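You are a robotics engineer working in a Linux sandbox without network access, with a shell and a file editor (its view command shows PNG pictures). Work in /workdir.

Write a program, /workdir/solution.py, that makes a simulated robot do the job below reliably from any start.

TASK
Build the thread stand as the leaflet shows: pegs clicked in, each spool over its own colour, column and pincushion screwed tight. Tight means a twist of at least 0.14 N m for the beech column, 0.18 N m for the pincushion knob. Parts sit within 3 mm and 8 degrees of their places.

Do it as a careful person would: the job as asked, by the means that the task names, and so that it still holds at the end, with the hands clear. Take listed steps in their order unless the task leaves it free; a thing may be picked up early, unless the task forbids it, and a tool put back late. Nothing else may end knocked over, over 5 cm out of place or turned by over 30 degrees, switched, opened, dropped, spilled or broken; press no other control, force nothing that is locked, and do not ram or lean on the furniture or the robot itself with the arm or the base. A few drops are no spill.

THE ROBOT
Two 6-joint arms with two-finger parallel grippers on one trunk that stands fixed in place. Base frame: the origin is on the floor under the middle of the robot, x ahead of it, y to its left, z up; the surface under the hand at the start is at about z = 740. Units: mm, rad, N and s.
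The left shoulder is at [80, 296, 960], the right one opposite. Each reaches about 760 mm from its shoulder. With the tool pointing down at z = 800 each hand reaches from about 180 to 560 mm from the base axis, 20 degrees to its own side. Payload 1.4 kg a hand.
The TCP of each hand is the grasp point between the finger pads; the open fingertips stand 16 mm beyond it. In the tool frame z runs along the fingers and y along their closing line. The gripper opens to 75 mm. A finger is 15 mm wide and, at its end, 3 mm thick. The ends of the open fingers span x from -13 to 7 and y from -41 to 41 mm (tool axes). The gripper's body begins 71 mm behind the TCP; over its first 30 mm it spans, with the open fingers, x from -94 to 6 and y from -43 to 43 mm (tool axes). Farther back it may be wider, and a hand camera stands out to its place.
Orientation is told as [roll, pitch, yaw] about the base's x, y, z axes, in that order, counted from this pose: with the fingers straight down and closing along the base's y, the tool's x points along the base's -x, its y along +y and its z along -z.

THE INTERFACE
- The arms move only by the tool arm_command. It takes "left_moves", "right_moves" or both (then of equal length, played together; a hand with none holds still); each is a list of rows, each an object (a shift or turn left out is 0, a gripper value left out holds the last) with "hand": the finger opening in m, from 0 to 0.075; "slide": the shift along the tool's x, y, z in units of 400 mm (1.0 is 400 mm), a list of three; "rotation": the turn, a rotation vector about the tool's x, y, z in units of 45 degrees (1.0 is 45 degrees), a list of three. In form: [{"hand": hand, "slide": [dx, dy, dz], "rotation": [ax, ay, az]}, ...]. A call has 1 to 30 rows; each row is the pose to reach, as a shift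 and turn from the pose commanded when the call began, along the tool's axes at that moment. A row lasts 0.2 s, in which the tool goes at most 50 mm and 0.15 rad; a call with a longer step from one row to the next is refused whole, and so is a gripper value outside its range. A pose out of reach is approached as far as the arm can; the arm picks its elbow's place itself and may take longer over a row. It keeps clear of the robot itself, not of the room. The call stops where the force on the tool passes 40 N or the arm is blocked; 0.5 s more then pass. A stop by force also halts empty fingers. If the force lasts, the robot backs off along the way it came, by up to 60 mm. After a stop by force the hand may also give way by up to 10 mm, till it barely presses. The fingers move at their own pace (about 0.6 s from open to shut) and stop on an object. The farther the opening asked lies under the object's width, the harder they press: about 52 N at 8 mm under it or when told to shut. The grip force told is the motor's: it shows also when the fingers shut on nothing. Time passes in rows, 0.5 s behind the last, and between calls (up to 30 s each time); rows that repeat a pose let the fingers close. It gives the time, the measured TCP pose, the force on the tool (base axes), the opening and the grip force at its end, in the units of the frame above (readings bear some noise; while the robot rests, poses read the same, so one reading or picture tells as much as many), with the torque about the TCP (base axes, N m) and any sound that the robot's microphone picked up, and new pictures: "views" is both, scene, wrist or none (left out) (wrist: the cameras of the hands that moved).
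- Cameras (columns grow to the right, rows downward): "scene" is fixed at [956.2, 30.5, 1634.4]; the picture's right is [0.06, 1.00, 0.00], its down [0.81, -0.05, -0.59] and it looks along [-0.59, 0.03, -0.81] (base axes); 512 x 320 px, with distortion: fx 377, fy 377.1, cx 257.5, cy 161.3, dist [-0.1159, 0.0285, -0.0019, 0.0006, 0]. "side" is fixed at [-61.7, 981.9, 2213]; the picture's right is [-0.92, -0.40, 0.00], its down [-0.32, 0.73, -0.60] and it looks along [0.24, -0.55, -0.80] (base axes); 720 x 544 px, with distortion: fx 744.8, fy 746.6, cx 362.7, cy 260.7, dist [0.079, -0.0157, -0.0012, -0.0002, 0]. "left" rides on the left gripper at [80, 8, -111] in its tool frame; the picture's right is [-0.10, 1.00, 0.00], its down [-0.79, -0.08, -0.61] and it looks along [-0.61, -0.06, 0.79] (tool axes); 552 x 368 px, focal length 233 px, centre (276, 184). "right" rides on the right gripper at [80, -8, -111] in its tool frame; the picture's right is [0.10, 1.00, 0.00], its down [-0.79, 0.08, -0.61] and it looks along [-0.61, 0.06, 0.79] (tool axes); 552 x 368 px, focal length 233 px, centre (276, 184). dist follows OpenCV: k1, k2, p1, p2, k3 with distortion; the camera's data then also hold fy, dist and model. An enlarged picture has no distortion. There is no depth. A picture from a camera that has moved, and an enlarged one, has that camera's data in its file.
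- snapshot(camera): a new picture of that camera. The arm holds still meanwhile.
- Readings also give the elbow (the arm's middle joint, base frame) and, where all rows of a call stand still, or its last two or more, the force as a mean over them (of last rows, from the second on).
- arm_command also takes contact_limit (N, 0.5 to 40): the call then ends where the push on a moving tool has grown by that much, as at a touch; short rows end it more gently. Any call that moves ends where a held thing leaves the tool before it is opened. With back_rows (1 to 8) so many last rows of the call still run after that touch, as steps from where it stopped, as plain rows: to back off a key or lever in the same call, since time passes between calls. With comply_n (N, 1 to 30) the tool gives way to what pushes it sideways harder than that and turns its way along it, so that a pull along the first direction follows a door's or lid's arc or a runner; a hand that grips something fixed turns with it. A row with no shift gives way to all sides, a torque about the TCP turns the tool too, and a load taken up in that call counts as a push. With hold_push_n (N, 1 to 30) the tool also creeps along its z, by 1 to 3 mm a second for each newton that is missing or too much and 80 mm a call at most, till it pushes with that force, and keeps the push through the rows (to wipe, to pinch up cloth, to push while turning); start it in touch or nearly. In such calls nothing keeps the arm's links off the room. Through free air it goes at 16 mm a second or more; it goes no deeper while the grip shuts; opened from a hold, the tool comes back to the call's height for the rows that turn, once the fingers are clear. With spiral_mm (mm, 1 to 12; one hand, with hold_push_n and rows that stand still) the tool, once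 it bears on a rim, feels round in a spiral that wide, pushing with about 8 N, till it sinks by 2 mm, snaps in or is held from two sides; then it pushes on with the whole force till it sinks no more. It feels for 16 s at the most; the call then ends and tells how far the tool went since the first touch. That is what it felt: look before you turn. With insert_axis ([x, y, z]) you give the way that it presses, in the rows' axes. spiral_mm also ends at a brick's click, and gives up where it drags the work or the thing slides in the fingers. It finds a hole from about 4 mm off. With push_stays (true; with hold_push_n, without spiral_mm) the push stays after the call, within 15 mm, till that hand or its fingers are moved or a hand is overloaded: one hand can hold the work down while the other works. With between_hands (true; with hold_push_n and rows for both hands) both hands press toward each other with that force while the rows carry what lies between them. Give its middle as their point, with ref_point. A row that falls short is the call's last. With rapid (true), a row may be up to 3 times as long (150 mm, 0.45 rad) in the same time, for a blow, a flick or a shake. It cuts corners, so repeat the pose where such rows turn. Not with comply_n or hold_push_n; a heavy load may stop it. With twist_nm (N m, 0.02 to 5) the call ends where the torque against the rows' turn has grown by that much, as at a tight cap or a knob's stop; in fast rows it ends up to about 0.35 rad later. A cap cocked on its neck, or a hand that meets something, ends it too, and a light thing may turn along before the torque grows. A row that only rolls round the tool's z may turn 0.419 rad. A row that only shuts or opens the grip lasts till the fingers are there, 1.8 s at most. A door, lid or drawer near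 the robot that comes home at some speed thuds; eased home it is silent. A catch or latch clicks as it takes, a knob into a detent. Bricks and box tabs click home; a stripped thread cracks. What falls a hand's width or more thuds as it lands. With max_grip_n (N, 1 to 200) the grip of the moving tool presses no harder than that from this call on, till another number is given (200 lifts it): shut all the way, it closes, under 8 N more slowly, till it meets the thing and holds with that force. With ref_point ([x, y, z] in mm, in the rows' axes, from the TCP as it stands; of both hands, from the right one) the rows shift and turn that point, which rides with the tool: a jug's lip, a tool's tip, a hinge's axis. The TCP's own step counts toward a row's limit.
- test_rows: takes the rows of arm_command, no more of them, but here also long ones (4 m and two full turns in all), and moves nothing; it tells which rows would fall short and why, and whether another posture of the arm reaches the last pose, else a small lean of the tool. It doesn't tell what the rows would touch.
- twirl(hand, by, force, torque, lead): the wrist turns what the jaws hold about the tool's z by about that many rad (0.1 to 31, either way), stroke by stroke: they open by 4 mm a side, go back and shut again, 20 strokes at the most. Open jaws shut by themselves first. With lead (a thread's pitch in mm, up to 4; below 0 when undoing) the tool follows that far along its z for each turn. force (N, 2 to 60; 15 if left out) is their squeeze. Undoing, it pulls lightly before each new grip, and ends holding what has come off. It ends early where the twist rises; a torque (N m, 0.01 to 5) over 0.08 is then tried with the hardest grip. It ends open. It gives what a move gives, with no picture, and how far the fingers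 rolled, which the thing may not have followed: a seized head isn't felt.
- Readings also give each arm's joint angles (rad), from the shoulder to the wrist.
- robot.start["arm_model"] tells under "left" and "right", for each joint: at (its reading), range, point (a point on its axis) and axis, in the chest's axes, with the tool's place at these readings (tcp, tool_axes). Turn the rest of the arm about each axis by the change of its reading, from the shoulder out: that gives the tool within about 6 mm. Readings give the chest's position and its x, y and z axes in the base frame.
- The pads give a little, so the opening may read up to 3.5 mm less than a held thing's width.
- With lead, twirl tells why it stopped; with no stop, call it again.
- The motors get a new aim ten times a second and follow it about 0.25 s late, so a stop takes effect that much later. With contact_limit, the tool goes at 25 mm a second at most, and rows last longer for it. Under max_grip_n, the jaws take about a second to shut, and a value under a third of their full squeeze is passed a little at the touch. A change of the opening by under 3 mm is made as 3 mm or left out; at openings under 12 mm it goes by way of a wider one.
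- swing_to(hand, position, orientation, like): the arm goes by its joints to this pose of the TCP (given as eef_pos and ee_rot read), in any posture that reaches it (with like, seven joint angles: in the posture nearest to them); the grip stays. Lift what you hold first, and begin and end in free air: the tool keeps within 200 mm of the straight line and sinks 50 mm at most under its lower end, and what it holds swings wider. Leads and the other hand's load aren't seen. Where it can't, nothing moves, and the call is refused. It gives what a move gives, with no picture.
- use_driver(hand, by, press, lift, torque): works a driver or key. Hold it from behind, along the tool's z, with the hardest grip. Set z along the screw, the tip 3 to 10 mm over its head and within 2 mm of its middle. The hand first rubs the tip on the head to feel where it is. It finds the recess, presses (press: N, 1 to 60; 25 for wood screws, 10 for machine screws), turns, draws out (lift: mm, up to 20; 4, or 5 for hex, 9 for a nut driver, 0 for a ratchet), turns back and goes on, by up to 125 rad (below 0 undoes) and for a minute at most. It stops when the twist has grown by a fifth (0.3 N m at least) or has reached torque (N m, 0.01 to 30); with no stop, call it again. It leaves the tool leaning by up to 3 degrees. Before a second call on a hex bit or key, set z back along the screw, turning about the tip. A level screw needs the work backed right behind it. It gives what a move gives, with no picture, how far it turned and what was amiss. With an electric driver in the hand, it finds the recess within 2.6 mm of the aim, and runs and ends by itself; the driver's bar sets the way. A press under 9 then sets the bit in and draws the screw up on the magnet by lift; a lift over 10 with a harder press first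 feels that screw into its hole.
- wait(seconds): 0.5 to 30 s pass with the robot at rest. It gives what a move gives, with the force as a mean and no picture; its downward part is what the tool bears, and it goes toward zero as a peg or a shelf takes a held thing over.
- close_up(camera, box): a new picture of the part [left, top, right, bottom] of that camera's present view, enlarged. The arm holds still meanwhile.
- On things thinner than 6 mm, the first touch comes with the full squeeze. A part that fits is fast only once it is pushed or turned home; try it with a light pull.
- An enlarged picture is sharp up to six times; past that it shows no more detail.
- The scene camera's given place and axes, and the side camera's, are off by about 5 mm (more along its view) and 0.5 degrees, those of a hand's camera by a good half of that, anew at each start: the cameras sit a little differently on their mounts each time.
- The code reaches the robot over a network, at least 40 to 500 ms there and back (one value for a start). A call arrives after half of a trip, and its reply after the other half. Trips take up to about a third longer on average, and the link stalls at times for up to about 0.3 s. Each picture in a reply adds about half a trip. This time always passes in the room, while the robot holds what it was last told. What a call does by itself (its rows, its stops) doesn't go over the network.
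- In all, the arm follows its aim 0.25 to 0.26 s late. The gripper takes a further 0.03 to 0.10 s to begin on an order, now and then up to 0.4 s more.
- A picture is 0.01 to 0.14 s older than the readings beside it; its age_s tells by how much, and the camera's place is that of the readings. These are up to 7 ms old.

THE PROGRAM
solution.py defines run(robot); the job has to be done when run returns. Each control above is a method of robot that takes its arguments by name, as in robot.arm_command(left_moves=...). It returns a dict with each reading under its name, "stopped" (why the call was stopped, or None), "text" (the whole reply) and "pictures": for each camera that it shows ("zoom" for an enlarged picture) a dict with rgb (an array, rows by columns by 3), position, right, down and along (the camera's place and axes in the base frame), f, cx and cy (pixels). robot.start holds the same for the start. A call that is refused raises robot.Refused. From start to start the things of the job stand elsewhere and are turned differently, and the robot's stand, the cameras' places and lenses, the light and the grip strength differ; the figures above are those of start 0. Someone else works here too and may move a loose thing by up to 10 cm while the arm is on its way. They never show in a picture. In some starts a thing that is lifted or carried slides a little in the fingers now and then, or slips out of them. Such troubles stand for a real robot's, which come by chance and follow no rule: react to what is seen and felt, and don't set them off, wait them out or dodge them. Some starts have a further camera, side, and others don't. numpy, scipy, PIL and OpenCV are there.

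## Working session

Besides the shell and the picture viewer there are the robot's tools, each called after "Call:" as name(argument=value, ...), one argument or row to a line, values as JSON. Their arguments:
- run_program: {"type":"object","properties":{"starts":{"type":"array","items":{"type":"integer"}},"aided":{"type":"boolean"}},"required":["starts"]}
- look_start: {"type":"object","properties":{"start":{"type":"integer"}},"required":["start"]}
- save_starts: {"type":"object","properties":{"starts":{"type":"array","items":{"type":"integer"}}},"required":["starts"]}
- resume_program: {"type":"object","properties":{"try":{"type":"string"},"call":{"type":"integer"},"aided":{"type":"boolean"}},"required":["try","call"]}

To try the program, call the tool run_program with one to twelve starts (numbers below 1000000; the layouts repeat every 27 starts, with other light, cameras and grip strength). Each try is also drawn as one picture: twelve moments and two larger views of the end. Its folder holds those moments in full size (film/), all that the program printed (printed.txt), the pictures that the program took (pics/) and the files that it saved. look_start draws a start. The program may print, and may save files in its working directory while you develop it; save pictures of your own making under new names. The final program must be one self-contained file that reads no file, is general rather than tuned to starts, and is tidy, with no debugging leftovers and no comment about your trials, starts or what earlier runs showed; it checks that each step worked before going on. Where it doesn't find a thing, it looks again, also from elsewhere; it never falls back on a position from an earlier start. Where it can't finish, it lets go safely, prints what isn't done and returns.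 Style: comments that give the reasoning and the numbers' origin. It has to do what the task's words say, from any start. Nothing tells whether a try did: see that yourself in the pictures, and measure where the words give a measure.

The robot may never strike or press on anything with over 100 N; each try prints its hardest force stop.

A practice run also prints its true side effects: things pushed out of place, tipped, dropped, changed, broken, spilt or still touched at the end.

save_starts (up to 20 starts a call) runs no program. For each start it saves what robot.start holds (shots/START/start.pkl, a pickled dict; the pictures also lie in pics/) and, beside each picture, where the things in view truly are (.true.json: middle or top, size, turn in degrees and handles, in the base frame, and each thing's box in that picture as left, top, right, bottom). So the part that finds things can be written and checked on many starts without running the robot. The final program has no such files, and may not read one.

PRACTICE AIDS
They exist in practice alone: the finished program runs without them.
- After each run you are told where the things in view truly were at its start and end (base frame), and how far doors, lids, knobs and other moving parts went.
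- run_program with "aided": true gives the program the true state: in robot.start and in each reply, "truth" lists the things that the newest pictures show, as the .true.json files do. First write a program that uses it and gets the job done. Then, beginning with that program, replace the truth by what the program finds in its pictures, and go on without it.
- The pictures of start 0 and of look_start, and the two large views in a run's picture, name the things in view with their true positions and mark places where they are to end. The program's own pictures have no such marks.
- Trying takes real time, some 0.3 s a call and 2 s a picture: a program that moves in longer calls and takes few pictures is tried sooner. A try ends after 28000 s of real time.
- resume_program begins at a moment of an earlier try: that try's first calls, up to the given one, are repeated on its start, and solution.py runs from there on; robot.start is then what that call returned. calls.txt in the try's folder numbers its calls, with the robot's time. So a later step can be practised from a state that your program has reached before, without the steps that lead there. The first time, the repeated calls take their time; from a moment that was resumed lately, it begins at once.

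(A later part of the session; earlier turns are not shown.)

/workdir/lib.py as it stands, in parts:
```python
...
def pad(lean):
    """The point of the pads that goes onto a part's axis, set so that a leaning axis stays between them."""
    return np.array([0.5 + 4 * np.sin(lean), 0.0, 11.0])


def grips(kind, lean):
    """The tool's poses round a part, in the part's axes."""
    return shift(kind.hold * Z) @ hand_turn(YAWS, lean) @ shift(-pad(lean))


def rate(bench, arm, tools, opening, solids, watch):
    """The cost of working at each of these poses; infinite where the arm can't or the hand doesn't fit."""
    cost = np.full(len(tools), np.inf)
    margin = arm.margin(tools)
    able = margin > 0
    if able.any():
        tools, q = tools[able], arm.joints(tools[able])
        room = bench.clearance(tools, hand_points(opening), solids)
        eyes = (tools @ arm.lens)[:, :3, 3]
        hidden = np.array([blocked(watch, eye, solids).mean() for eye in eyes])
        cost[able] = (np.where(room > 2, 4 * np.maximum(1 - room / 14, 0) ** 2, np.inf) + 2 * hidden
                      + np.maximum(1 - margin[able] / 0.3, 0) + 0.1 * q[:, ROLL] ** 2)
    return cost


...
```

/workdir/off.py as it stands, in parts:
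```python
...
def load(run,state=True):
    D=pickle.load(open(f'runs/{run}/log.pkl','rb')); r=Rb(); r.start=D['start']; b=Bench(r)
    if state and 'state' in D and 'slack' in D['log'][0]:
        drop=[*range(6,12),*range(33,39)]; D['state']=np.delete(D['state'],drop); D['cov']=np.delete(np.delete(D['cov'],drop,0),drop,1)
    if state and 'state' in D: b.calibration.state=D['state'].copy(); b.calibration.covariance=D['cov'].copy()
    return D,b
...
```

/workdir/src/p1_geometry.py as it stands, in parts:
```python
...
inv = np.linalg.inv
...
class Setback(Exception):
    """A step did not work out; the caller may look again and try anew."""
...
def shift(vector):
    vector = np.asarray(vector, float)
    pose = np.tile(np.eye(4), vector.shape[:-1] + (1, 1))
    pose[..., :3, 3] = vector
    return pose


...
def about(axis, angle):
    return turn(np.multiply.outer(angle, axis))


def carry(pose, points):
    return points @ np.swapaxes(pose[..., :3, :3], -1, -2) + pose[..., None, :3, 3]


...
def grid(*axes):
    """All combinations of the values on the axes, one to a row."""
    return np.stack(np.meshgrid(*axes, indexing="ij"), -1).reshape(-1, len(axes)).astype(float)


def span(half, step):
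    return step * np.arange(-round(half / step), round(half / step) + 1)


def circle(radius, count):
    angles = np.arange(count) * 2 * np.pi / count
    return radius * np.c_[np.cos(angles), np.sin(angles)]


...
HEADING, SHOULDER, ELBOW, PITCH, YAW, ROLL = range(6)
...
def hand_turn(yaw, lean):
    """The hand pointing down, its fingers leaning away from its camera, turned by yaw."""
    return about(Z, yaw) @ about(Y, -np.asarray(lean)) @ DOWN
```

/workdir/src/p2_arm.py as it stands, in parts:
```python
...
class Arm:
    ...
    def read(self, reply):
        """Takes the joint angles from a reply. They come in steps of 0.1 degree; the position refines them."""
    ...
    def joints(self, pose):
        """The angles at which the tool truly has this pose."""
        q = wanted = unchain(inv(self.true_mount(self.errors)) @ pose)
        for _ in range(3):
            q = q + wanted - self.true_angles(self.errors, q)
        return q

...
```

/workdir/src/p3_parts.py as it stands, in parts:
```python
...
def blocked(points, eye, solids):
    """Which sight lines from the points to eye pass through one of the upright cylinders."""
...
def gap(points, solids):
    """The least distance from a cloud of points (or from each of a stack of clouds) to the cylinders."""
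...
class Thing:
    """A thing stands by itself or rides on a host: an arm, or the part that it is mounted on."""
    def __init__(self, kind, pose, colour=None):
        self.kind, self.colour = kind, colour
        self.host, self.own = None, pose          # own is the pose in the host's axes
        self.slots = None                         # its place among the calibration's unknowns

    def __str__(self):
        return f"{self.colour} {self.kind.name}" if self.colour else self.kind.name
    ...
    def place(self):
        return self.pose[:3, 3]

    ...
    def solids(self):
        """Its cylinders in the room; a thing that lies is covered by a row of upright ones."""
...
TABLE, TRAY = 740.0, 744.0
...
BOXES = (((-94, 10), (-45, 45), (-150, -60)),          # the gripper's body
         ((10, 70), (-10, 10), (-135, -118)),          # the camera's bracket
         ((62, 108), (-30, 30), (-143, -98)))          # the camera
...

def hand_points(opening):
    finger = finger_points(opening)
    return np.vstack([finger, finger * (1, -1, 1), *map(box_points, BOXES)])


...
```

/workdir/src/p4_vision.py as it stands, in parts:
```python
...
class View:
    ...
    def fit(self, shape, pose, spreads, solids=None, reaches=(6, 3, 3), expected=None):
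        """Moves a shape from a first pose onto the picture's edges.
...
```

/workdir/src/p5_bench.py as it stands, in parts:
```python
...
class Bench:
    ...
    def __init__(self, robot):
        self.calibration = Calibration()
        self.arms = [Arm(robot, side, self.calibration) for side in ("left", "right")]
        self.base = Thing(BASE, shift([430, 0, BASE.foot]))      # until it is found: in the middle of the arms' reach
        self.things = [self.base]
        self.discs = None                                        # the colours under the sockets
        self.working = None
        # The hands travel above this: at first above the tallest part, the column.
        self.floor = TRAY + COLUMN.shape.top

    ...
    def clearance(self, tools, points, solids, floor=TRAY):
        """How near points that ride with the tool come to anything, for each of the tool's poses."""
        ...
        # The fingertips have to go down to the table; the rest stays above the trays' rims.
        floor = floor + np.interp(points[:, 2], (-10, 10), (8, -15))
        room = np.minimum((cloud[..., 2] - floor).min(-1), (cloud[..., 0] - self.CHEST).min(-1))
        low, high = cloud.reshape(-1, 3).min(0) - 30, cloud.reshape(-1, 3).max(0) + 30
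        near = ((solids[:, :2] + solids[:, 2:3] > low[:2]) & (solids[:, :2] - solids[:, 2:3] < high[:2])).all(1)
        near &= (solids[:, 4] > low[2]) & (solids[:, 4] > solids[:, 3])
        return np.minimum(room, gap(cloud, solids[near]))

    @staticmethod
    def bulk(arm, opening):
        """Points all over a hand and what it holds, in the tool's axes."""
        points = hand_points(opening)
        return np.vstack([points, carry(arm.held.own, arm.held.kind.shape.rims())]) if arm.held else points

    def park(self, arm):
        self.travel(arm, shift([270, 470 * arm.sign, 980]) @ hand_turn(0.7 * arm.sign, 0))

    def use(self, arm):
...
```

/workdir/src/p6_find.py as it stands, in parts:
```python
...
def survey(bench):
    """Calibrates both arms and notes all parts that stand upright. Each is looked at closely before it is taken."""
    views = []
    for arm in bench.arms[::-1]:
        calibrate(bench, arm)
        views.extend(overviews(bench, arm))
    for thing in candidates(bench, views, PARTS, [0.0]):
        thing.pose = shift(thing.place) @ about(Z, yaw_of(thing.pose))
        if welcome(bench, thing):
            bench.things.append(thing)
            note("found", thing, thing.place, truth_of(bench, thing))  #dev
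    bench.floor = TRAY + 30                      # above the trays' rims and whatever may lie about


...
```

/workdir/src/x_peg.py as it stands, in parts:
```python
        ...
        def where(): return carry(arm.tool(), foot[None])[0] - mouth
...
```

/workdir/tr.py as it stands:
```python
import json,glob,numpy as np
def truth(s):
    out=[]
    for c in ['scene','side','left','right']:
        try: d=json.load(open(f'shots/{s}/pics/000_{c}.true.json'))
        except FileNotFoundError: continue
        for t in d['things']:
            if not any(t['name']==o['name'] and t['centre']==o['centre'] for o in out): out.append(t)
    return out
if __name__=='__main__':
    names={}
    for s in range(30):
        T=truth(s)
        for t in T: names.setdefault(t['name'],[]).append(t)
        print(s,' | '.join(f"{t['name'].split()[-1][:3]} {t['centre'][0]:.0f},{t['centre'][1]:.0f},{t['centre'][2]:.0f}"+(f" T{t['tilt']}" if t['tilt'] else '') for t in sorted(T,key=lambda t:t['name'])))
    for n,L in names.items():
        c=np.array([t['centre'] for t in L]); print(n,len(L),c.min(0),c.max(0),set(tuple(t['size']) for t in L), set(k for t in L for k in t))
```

```bash
cd /workdir && cut -c1-190 runs/015_start12/notes.txt | sed -n 1,60p; grep -h -i "heard\|sound\|snap" runs/015_start*/texts.txt | cut -c1-300 | head
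```

```text
pick peg sup 0.48 [-2.51 -0.16 -2.17] [0.28 0.52 5.54] now [348.6  260.94 746.99] cost 4.891812738077435e-05
  at [ 0.49 -0.99  0.02] [-0.07 -0.02 -0.1 ]
  shut z 797.2 F [ 2.   0.6 -0.4] M [0.01 0.04 0.  ] w 6.7 lag [-1. -4.  1. -5.  2. -2.] [ 0.87 -1.13  1.25] [-0.14 -0.05  0.04]
  lifted [0.47 0.29 0.74] [0.01 0.11 0.01] z 828.0 F [ 0.9  0.4 -5.3] M [ 0.   -0.13  0.02] w 6.7 lag [ -2. -35. -16.  20.   0.   2.]
  held sup 0.57 [-2.42 -1.82  3.21] [ 0.19 -0.84  0.  ] sd [0.51 0.14 1.38] [0.26 0.65 1.15] grasp [-1.2  -0.91 52.24]
  held sup 0.64 [-0.68  0.11 -0.53] [-0.09 -1.36 -0.  ] sd [0.19 0.49 1.24] [0.48 0.29 1.14] grasp [-1.88 -0.8  51.7 ]
  base sup 0.76 cov 0.71 [2.05 0.88 0.36] [0.02 0.31 0.23] [294.98 -10.13 760.12] 16.2
  held sup 0.60 [ 0.38 -0.25  0.17] [-0.07 -0.17 -0.  ] sd [0.2  0.48 1.42] [0.58 0.3  1.15] grasp [-1.5  -1.05 51.88]
  base sup 0.77 cov 0.71 [-0.76  2.    0.68] [ 0.38  0.3  -0.21] [292.81 -12.43 760.22] 15.5
   truth [('d base', [321.0, -3.0, 760.0], -36.0, 0), ('ol peg', [293.0, 393.0, 780.0], -90.0, 0), ('ol peg', [294.0, 308.0, 780.0], -90.0, 0), ('ol peg', [294.0, 223.0, 780.0], -90.0, 0), (
try (0, 0) calls 6 aim err [-0.65 -0.04] h 7.3 end [-0.73 -0.48 -2.37] F [-6.8  8.2  3.4] 
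try (1, 0) calls 6 aim err [0.2  0.24] h 6.8 end [-0.22  0.33 -2.1 ] F [-6.4  8.7  1.7] 
try (0, 1) calls 6 aim err [-4.72  2.21] h 7.7 end [-4.52  3.74  1.07] F [-7.9 10.   3.5] 
try (-1, 0) calls 6 aim err [0.21 0.75] h 4.1 end [-2.54  0.59 -0.43] F [-4.5  7.2  3.9] 
try (0, -1) calls 6 aim err [-0.11 -0.14] h 6.9 end [ 0.3  -2.8   0.84] F [-4.5  6.6  4.4] 
try (2, 0) calls 6 aim err [ 0.65 -0.64] h 6.6 end [ 1.8  -0.38 -0.4 ] F [-7.8 10.1  4.1] 
try (0, 2) calls 2 aim err [-0.08 -0.13] h 5.5 end [-0.98  0.9  -0.73] F [-5.3  6.9  5.2] 
try (-2, 0) calls 6 aim err [0.63 1.94] h 5.6 end [-3.35 -3.29  0.86] F [-2.   0.9  6.3] 
try (0, -2) calls 6 aim err [-1.07 -0.53] h 7.2 end [ 0.3  -3.5   0.66] F [-6.9 10.3  5.3] 
try (1.5, 1.5) calls 6 aim err [0.49 0.84] h 7.2 end [-0.87  3.07  0.72] F [-6.5  9.3  4.3] 
try (-1.5, -1.5) calls 6 aim err [ 0.06 -0.23] h 7.0 end [-2.69 -0.94  0.78] F [-4.5  5.9  4. ] 
try (-1.5, 1.5) calls 6 aim err [ 1.38 -0.08] h 7.7 end [-2.11  1.33 -0.05] F [-6.9  9.7  3. ] 
try (1.5, -1.5) calls 6 aim err [ 3.35 -0.47] h 5.9 end [ 2.58 -4.53  0.36] F [-7.1 10.9  4.1] 
try (3, 0) calls 2 aim err [0.01 0.14] h 7.1 end [2.55 1.96 0.68] F [-5.5  8.4  4.5] 
try (0, 3) calls 6 aim err [0.55 0.23] h 7.9 end [-2.06  4.27  0.46] F [-6.3  7.2  4.6] 
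try (-3, 0) calls 6 aim err [-0.27  0.4 ] h 6.5 end [-5.12  1.85  0.64] F [-6.6 11.6  4.4] 
try (0, -3) calls 6 aim err [-1.63  1.08] h 5.6 end [-2.03 -2.57  0.69] F [-2.6  3.9  3.9] 
spiral from [2.35 0.41 0.86]
  -> [ 1.48 -1.07 -0.24] [ 3.7 -7.8 14.3] clock: 320.0 
  back [ 2.73 -2.85  4.87] 6.7
spiral from [ 0.22 -5.05  0.42]
  -> [-1.47 -6.65 -0.14] [ 5.2 -8.7 14.3] clock: 351.7 
  back [ 2.92 -2.21  5.54] 6.7
spiral from [-3.59  2.61  0.84]
  -> [-4.27  2.46  0.28] [ 3.9 -5.9 10.7] clock: 383.2 
  back [ 3.11 -2.38  5.86] 6.7
  base sup 0.76 cov 0.75 [ 0.09 -1.32  2.06] [-0.   -0.2  -0.04] [291.88 -13.73 760.3 ] 15.2
  held sup 0.62 [-1.5   0.2  -0.49] [-0.02 -1.39 -0.  ] sd [0.18 0.47 1.38] [0.52 0.29 1.15] grasp [-3.   -0.85 51.38]
final [-0.23 -1.76  0.12]
final [ 0.25 -1.33 -0.26]
final [ 0.94 -3.03  0.75]
final [-2.26  0.08 -0.21]
push 3 [2.05 1.26 1.86] z 825.8 F [-5.7  9.   1.4] M [-0.22  0.03  0.07] w 6.7 lag [ -2.  39. -23.  30.  18. -14.] False
push 6 [1.51 0.27 0.78] z 824.7 F [-2.9  4.9  5.8] M [ 0.13 -0.12 -0.07] w 6.7 lag [ -3.  59.  -5. -15. -16.  15.] False
push 10 [ 1.58  0.77 -0.12] z 823.8 F [-0.8  2.6 10.6] M [-0.13  0.02 -0.03] w 6.7 lag [ -1.  79.  25. -11.  19.  -1.] False
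push 14 [ 1.49  0.16 -0.37] z 823.6 F [ 2.8 -4.6 13.8] M [ 0.31 -0.02  0.04] w 6.7 lag [ -2.  66.  36. -77. -17.  -2.] False
push 18 [ 0.48  1.44 -2.31] z 821.6 F [-3.3  6.  19.6] M [ 0.04  0.04 -0.02] w 6.7 lag [ -1. 117.  45. -45.   3.  -3.] False
push 22 [ 0.37  3.   -3.05] z 820.9 F [ 3.1 -6.1 20.2] M [0.21 0.11 0.09] w 6.7 lag [ -1.  85.  52. -96.   1. -15.] False
push 26 [-12.59  26.31 -25.34] z 798.3 F [-0.3  1.9 17.4] M [ 0.04 -0.14 -0.08] w 7.0 lag [   1.  106.   26. -112.  -19.   12.] False
push 30 [-12.76  26.93 -28.59] z 795.2 F [ 2.1 -4.  24.2] M [ 0.13 -0.19 -0.03] w 7.0 lag [   1.  121.   40. -177.  -20.   -5.] False
relaxed [-10.5   25.57 -24.26] z 799.5 F [ 6.8 -8.9  2.8] M [ 0.06  0.01 -0.06] w 7.0 lag [  1.   2.   4. -10.  -1.   3.]
  held sup 0.20 [ 1.   -1.85  4.1 ] [1.4  0.76 0.07] sd [0.21 0.58 2.05] [0.75 0.51 1.14] grasp [-2.   -2.7  55.48]
  base sup 0.73 cov 0.79 [-2.09 -1.5  -0.95] [-0.16  0.2  -0.05] [296.84  -8.87 759.74] 17.0
   truth [('d base', [321.0, -3.0, 760.0], -36.0, 0), ('ol peg', [293.0, 393.0, 780.0], -90.0, 0), ('ol peg', [294.0, 308.0, 780.0], -90.0, 0), ('ol peg', [294.0, 223.0, 780.0], -90.0, 0), (
  base sup 0.74 cov 0.93 [2.14 2.94 1.57] [0.22 0.05 0.05] [297.2   -9.21 760.56] 16.2
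   truth [('d base', [321.0, -3.0, 760.0], -36.0, 0), ('ol peg', [293.0, 393.0, 780.0], -90.0, 0), ('ol peg', [294.0, 308.0, 780.0], -90.0, 0), ('ol peg', [294.0, 223.0, 780.0], -90.0, 0), (
174 479.7 arm_command [2] t=338.2 stopped in row 2 (left hand): it sank and bears again, or is held from two sides; the commanded pose is now the measured one | the left tool went since the first touch: [0.2, -0.8, -7.0] | heard: snap | stopped in row 2 (left hand): it sank and bears again, or is he
238 565.5 arm_command [8] t=404.2 None | heard: snap
```

```bash
cd /workdir && cat tile.py && python3 - <<'E'
import cv2,numpy as np,glob,os
from tr import truth
ims=[]
for s in [0,1,3,8,10,12,17,18,25]:
    im=cv2.imread(f'shots/{s}/pics/000_scene.png')[90:]
    cv2.putText(im,str(s),(5,20),0,.7,(0,255,255),2); ims.append(im)
    T=truth(s); print(s,[t['centre'] for t in T if 'base' in t['name']], max(t['centre'][0] for t in T), os.path.exists(f'shots/{s}/pics/000_side.png'))
cv2.imwrite('v/m.png',np.vstack([np.hstack(ims[i:i+3]) for i in (0,3,6)]))
E
```

```text
import sys,cv2,numpy as np,glob
# tile.py out cols files...
def tile(out,cols,fs,scale=1.0):
    ims=[cv2.imread(f) if isinstance(f,str) else f for f in fs]
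    h=max(i.shape[0] for i in ims); w=max(i.shape[1] for i in ims)
    T=[]
    for f,i in zip(fs,ims):
        c=np.zeros((h,w,3),np.uint8); c[:i.shape[0],:i.shape[1]]=i
        if isinstance(f,str): cv2.putText(c,f.split('/')[-1][:-4],(4,16),0,0.5,(0,255,255),1)
        T.append(c)
    while len(T)%cols: T.append(np.zeros((h,w,3),np.uint8))
    im=np.vstack([np.hstack(T[i:i+cols]) for i in range(0,len(T),cols)])
    if scale!=1: im=cv2.resize(im,None,fx=scale,fy=scale,interpolation=cv2.INTER_AREA)
    cv2.imwrite(out,im)
if __name__=='__main__': tile(sys.argv[1],int(sys.argv[2]),sys.argv[3:])
0 [[443.0, 81.0, 760.0]] 560.0 True
1 [[505.0, 45.0, 760.0]] 606.0 True
3 [[498.0, 3.0, 760.0]] 658.0 True
8 [[518.0, -75.0, 760.0]] 636.0 True
10 [[427.0, -64.0, 760.0]] 656.0 True
12 [[321.0, -3.0, 760.0]] 493.0 True
17 [[349.0, -93.0, 760.0]] 589.0 True
18 [[443.0, 106.0, 760.0]] 637.0 True
25 [[507.0, 52.0, 760.0]] 629.0 True
```

View /workdir/v/m.png

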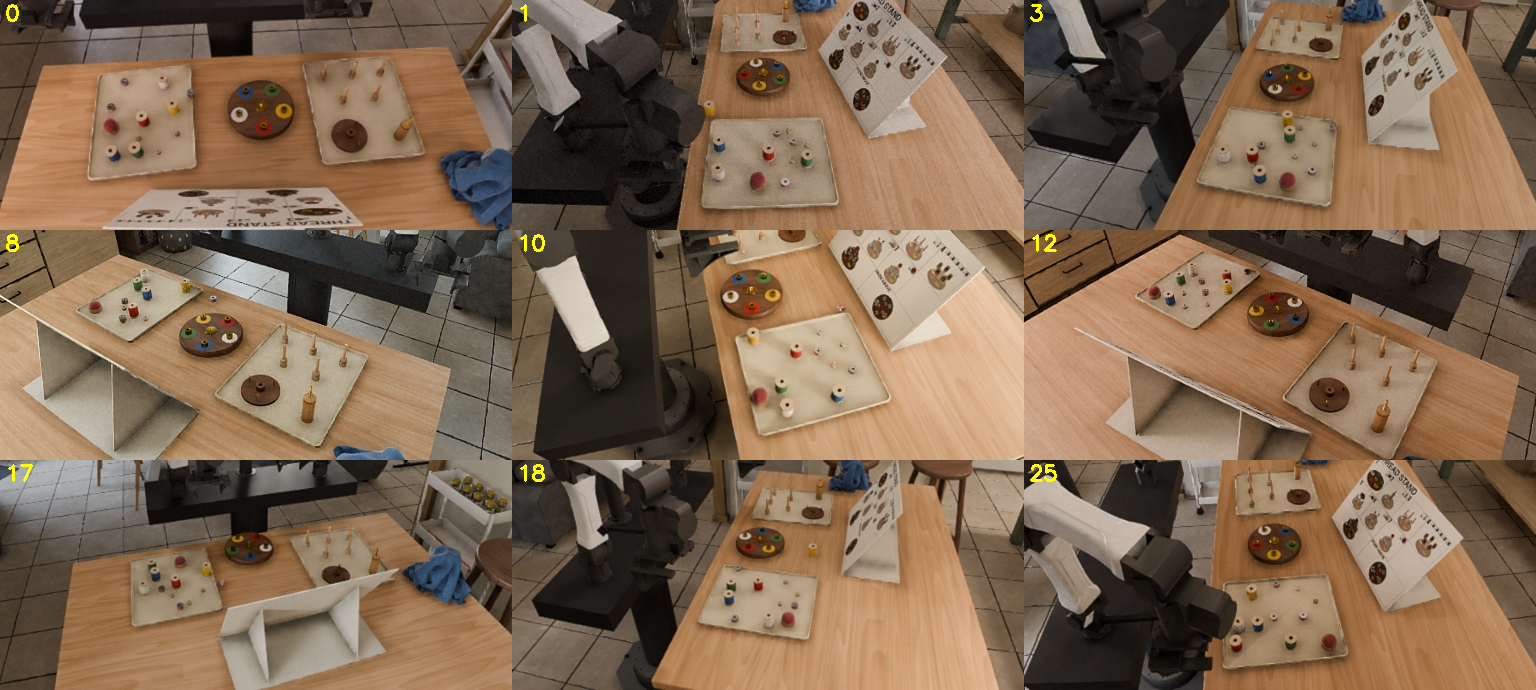

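View /workdir/shots/0/pics/000_side.png

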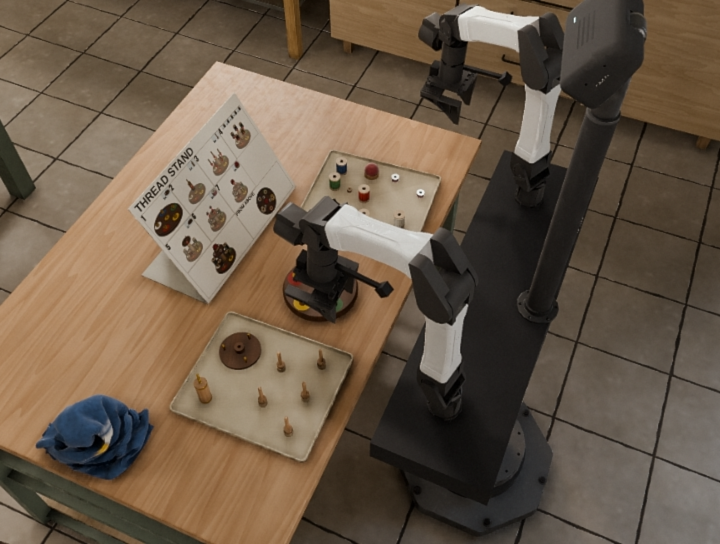

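```bash
cd /workdir && python3 - <<'E'
import cv2,numpy as np,json
from tr import truth
def back(s,px,z=740):
    c=json.load(open(f'shots/{s}/pics/000_scene.json'))
    K=np.array([[c['f'],0,c['cx']],[0,c.get('fy',c['f']),c['cy']],[0,0,1]])
    u=cv2.undistortPoints(np.array([[px]],float),K,np.array(c['dist']))[0,0]
    d=np.array(c['right'])*u[0]+np.array(c['down'])*u[1]+c['along']; p=np.array(c['position'])
    return (p+d*(z-p[2])/d[2]).round()
P={0:[(150,189),(330,188)],1:[(868,137),(819,40)],3:[(1369,145),(1363,60)],10:[(894,348),(832,250)],18:[(843,576),(849,520)],25:[(1384,610),(1333,520)],17:[(220,603)],12:[(1310,432)],8:[(198,411)]}
order=[0,1,3,8,10,12,17,18,25]
for s,L in P.items():
    i=order.index(s); b=[t['centre'] for t in truth(s) if 'base' in t['name']][0]
    print(s,b,[back(s,(x-512*(i%3),y-230*(i//3)+90)) for x,y in L])
E
```

```text
0 [443.0, 81.0, 760.0] [array([ 643., -214.,  740.]), array([665., 224., 740.])]
1 [505.0, 45.0, 760.0] [array([ 782., -218.,  740.]), array([720., 266., 740.])]
3 [498.0, 3.0, 760.0] [array([ 762., -213.,  740.]), array([750., 186., 740.])]
10 [427.0, -64.0, 760.0] [array([ 752., -323.,  740.]), array([732.,  74., 740.])]
18 [443.0, 106.0, 760.0] [array([756., -13., 740.]), array([766., 347., 740.])]
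25 [507.0, 52.0, 760.0] [array([ 800., -237.,  740.]), array([730., 154., 740.])]
17 [349.0, -93.0, 760.0] [array([ 561., -242.,  740.])]
12 [321.0, -3.0, 760.0] [array([572., 271., 740.])]
8 [518.0, -75.0, 760.0] [array([744.,  56., 740.])]
```

```bash
cd /workdir && cat > src/p7_plan.py <<'E'


# ---------------------------------------------------------------------------------------- choosing grips

YAWS = np.radians(np.arange(0, 360, 10))
LEANS = np.radians(np.arange(-70, 71, 10))
PICK_PLAY, RELEASE_PLAY = 16.0, 10.0      # the fingers open this much wider than the part


class Seat:
    """Where a part is to go: a place on the base, or on the part of another seat."""

    def __init__(self, kind, under, place, colour=None):
        self.kind, self.under, self.own, self.colour = kind, under, shift(place), colour
        self.part, self.done = None, False       # a part that is on it may still have to be pressed or screwed

    def __str__(self):
        return str(Thing(self.kind, None, self.colour))

    @property
    def host(self):
        return self.under.part if isinstance(self.under, Seat) else self.under

    @property
    def pose(self):
        return self.host.pose @ self.own

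    def takes(self, thing):
        return thing.kind is self.kind and thing.colour == self.colour and not thing.mounted


class Hold:
    """A way to hold a thing: with which arm, how the thing then sits in the tool's axes, and at what cost."""

    def __init__(self, cost, thing, arm, lean, grasp):
        self.cost, self.thing, self.arm, self.lean, self.grasp = cost, thing, arm, lean, grasp


def pad(lean):
    """The point of the pads that goes onto a part's axis, set so that a leaning axis stays between them."""
    return np.array([0.5 + 4 * np.sin(lean), 0.0, 11.0])


def grips(kind, lean, yaws=YAWS):
    """The tool's poses round a part, in the part's axes."""
    return shift(kind.hold * Z) @ hand_turn(yaws, lean) @ shift(-pad(lean))


def flip(kind):
    return shift(kind.shape.top * Z) @ about(X, np.pi)


def lean_cost(lean):
    """A leaning hand needs more room, sees less and aims worse."""
    return (lean / 0.5) ** 2


def rate(bench, arm, tools, opening, solids, watch):
    """The cost of working at each of these poses; infinite where the arm can't or the hand doesn't fit.

    Costs of up to about 4 each are laid on little room, on a blocked view of the points to watch, on
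    joints near their limits, and on coming near the leaflet.
    """
    cost = np.full(len(tools), np.inf)
    margin = arm.margin(tools)
    able = margin > 0
    if able.any():
        tools, q = tools[able], arm.joints(tools[able])
        room = bench.clearance(tools, hand_points(opening), solids)
        hidden = np.array([blocked(watch, eye, solids).mean() for eye in (tools @ arm.lens)[:, :3, 3]])
        cost[able] = (np.where(room > 2, 4 * np.maximum(1 - room / 14, 0) ** 2, np.inf) + 2 * hidden
                      + 2 * np.maximum(1 - margin[able] / 0.3, 0) ** 2 + 0.1 * q[:, ROLL] ** 2
                      + bench.overhang(tools) / 30)
    return cost


def rate_picks(bench, arm, thing, lean):
    """The grips on a loose thing at one lean, as the tool's poses in the thing's axes, and their costs."""
    kind, own = thing.kind, grips(thing.kind, lean)
    if kind.reversible and not thing.upright:
        own = np.concatenate([own, flip(kind) @ own])
    tools, rims = thing.pose @ own, carry(thing.pose, kind.shape.rims())
    cost = rate(bench, arm, tools, kind.width + PICK_PLAY, bench.solids(thing), rims[::4])
    able = np.flatnonzero(np.isfinite(cost))
    if len(able):
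        points = hand_points(kind.width + 8)
        fits = gap(carry(own[able], points), kind.shape.solids) > 1.5
        fits &= carry(tools[able], points)[..., 2].min(1) > rims[:, 2].min() - 1
        cost[able[~fits]] = np.inf
    for closing in thing.failed:
        cost += 3 * (tools[:, :3, 1] @ closing) ** 8
    return own, cost


def rate_places(bench, arm, kind, grasp, pose):
    """The tool's poses that set a part, held as grasp says, on a seat at this pose, and their costs."""
    tools = pose @ about(Z, YAWS) @ inv(grasp)
    watch = carry(pose, np.c_[circle(kind.shape.radius + 3, 8), np.full(8, kind.lead + 1)])
    cost = rate(bench, arm, shift(kind.drop * Z) @ tools, kind.width + RELEASE_PLAY, bench.solids(arm.held), watch)
    margin = arm.margin(shift((kind.lead + 10) * Z) @ tools)
    return tools, np.where(margin > 0, cost + 2 * np.maximum(1 - margin / 0.3, 0) ** 2, np.inf)


def rate_rests(bench, arm, kind, grasp, place):
    """The tool's poses that set a part down at a place, and their costs.

    It may be let go tilted by up to 0.6 of its tipping angle; it then drops onto its foot by itself.
    """
    radius = kind.shape.solids[0, 2]
    tilts = span(0.6 * np.arctan(2 * radius / kind.shape.top) - 0.08, 0.16)
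    axis = grasp[1, :3]                                           # the closing line, in the part's axes
    poses = shift(place + np.outer(radius * abs(np.sin(tilts)) + 1, Z))[:, None] @ about(Z, YAWS) @ about(axis, tilts)[:, None]
    tools = (poses @ inv(grasp)).reshape(-1, 4, 4)
    cost = rate(bench, arm, tools, kind.width + RELEASE_PLAY, bench.solids(arm.held), place[None] + 5 * Z)
    return tools, cost + np.repeat(4 * abs(tilts), len(YAWS))


def holds(bench, things):
    """All ways to hold one of these things, the cheapest first."""
    found = [Hold(0.0, thing, thing.host, None, thing.own) for thing in things if thing.host]
    for thing in () if found else things:
        for arm in bench.arms:
            for lean in LEANS:
                own, cost = rate_picks(bench, arm, thing, lean)
                if np.isfinite(cost.min()):
                    cost += lean_cost(lean) + 0.3 * (arm is not bench.working)
                    found.append(Hold(cost.min(), thing, arm, lean, upended(thing.kind, inv(own[cost.argmin()]))))
    return sorted(found, key=lambda hold: hold.cost)


def upended(kind, grasp):
    """A part that is alike at both ends has its foot at the end that points away from the hand."""
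    return grasp @ flip(kind) if kind.reversible and grasp[2, 2] > 0 else grasp


def cheapest(options, rating):
    """The least sum of a hold's cost and of the costs that rating gives for it, and that hold."""
    best = (np.inf, None)
    for hold in options:
        if hold.cost < best[0]:
            best = min(best, (hold.cost + rating(hold)[1].min(), hold), key=lambda one: one[0])
    return best


def transfers(bench, seats, options):
    """For each seat that can be filled: the least cost, the hold for it and the seat; the cheapest first."""
    found = [(*cheapest([hold for hold in options if seat.takes(hold.thing)],
                        lambda hold: rate_places(bench, hold.arm, seat.kind, hold.grasp, seat.pose)), seat)
             for seat in seats]
    return sorted((one for one in found if one[1]), key=lambda one: one[0])


def best_stroke(bench, part, arms):
    """How to turn a mounted part clockwise: the arm, the lean, and the hand's first and last yaw."""
    kind, best = part.kind, (np.inf, None)
    for arm in arms:
        for lean in sorted(LEANS, key=abs):
            if lean_cost(lean) > best[0]:
                break
            tools = shift(part.place) @ grips(kind, lean)
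            able = rate(bench, arm, tools, kind.width + RELEASE_PLAY, bench.solids(part), part.place[None] + 200 * Z) < 5
            # A step from one yaw to the next is no step if the roll joint would have to go right round.
            roll = arm.joints(tools)[:, ROLL]
            steps = able & np.roll(able, 1) & (abs(roll - np.roll(roll, 1)) < 1)
            runs = [np.cumprod(np.roll(steps, -first - 1)[::-1]).sum() for first in range(len(YAWS))]
            first, angle = YAWS[np.argmax(runs)], min(max(runs) * YAWS[1], 3.0)
            spare = (max(runs) * YAWS[1] - angle) / 2
            if angle:
                cost = 4 / angle + lean_cost(lean) + 0.3 * (arm is not bench.working)
                best = min(best, (cost, (arm, lean, first - spare, first - spare - angle)), key=lambda one: one[0])
    if best[1] is None:
        raise Setback(f"no hand can turn the {part}")
    return best[1]
E
python3 - <<'E'
import re
p='/workdir/src/p3_parts.py'; s=open(p).read()
s=s.replace("""        self.slots = None                         # its place among the calibration's unknowns
""","""        self.slots = None                         # its place among the calibration's unknowns
        self.failed = []                          # the closing lines of the grips that didn't get it
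""")
s=s.replace("def hand_points(opening):","@lru_cache(maxsize=32)\ndef hand_points(opening):")
open(p,'w').write(s)
p='/workdir/src/p1_geometry.py'; s=open(p).read()
s=s.replace('import cv2\n','from functools import lru_cache\n\nimport cv2\n')
open(p,'w').write(s)
p='/workdir/src/p5_bench.py'; s=open(p).read()
s=s.replace("""        self.working = None
""","""        self.working = None                                      # the arm that has the space
        self.vacant = []                                         # flat places that parts have been taken from
        self.leaflet = np.inf                                    # how far ahead the leaflet may begin
""")
s=s.replace("""    @staticmethod
    def bulk(""","""    def overhang(self, tools):
        \"\"\"How far the hand reaches into the leaflet's space at each pose. The leaflet leans back by 30 degrees.\"\"\"
        corners = carry(tools, np.vstack([grid(*limits) for limits in BOXES]))
        return np.maximum(corners[..., 0] - 0.5 * (corners[..., 2] - TABLE) - self.leaflet, 0).max(-1)

    @staticmethod
    def bulk(""")
open(p,'w').write(s)
p='/workdir/src/p6_find.py'; s=open(p).read()
s=s.replace("""    bench.floor = TRAY + 30 ""","""    bench.leaflet = bench.base.place[0] + 190    # it stands a hand's width or more behind the base
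    bench.floor = TRAY + 30 """)
open(p,'w').write(s)
E
```

```text
(no output)
```

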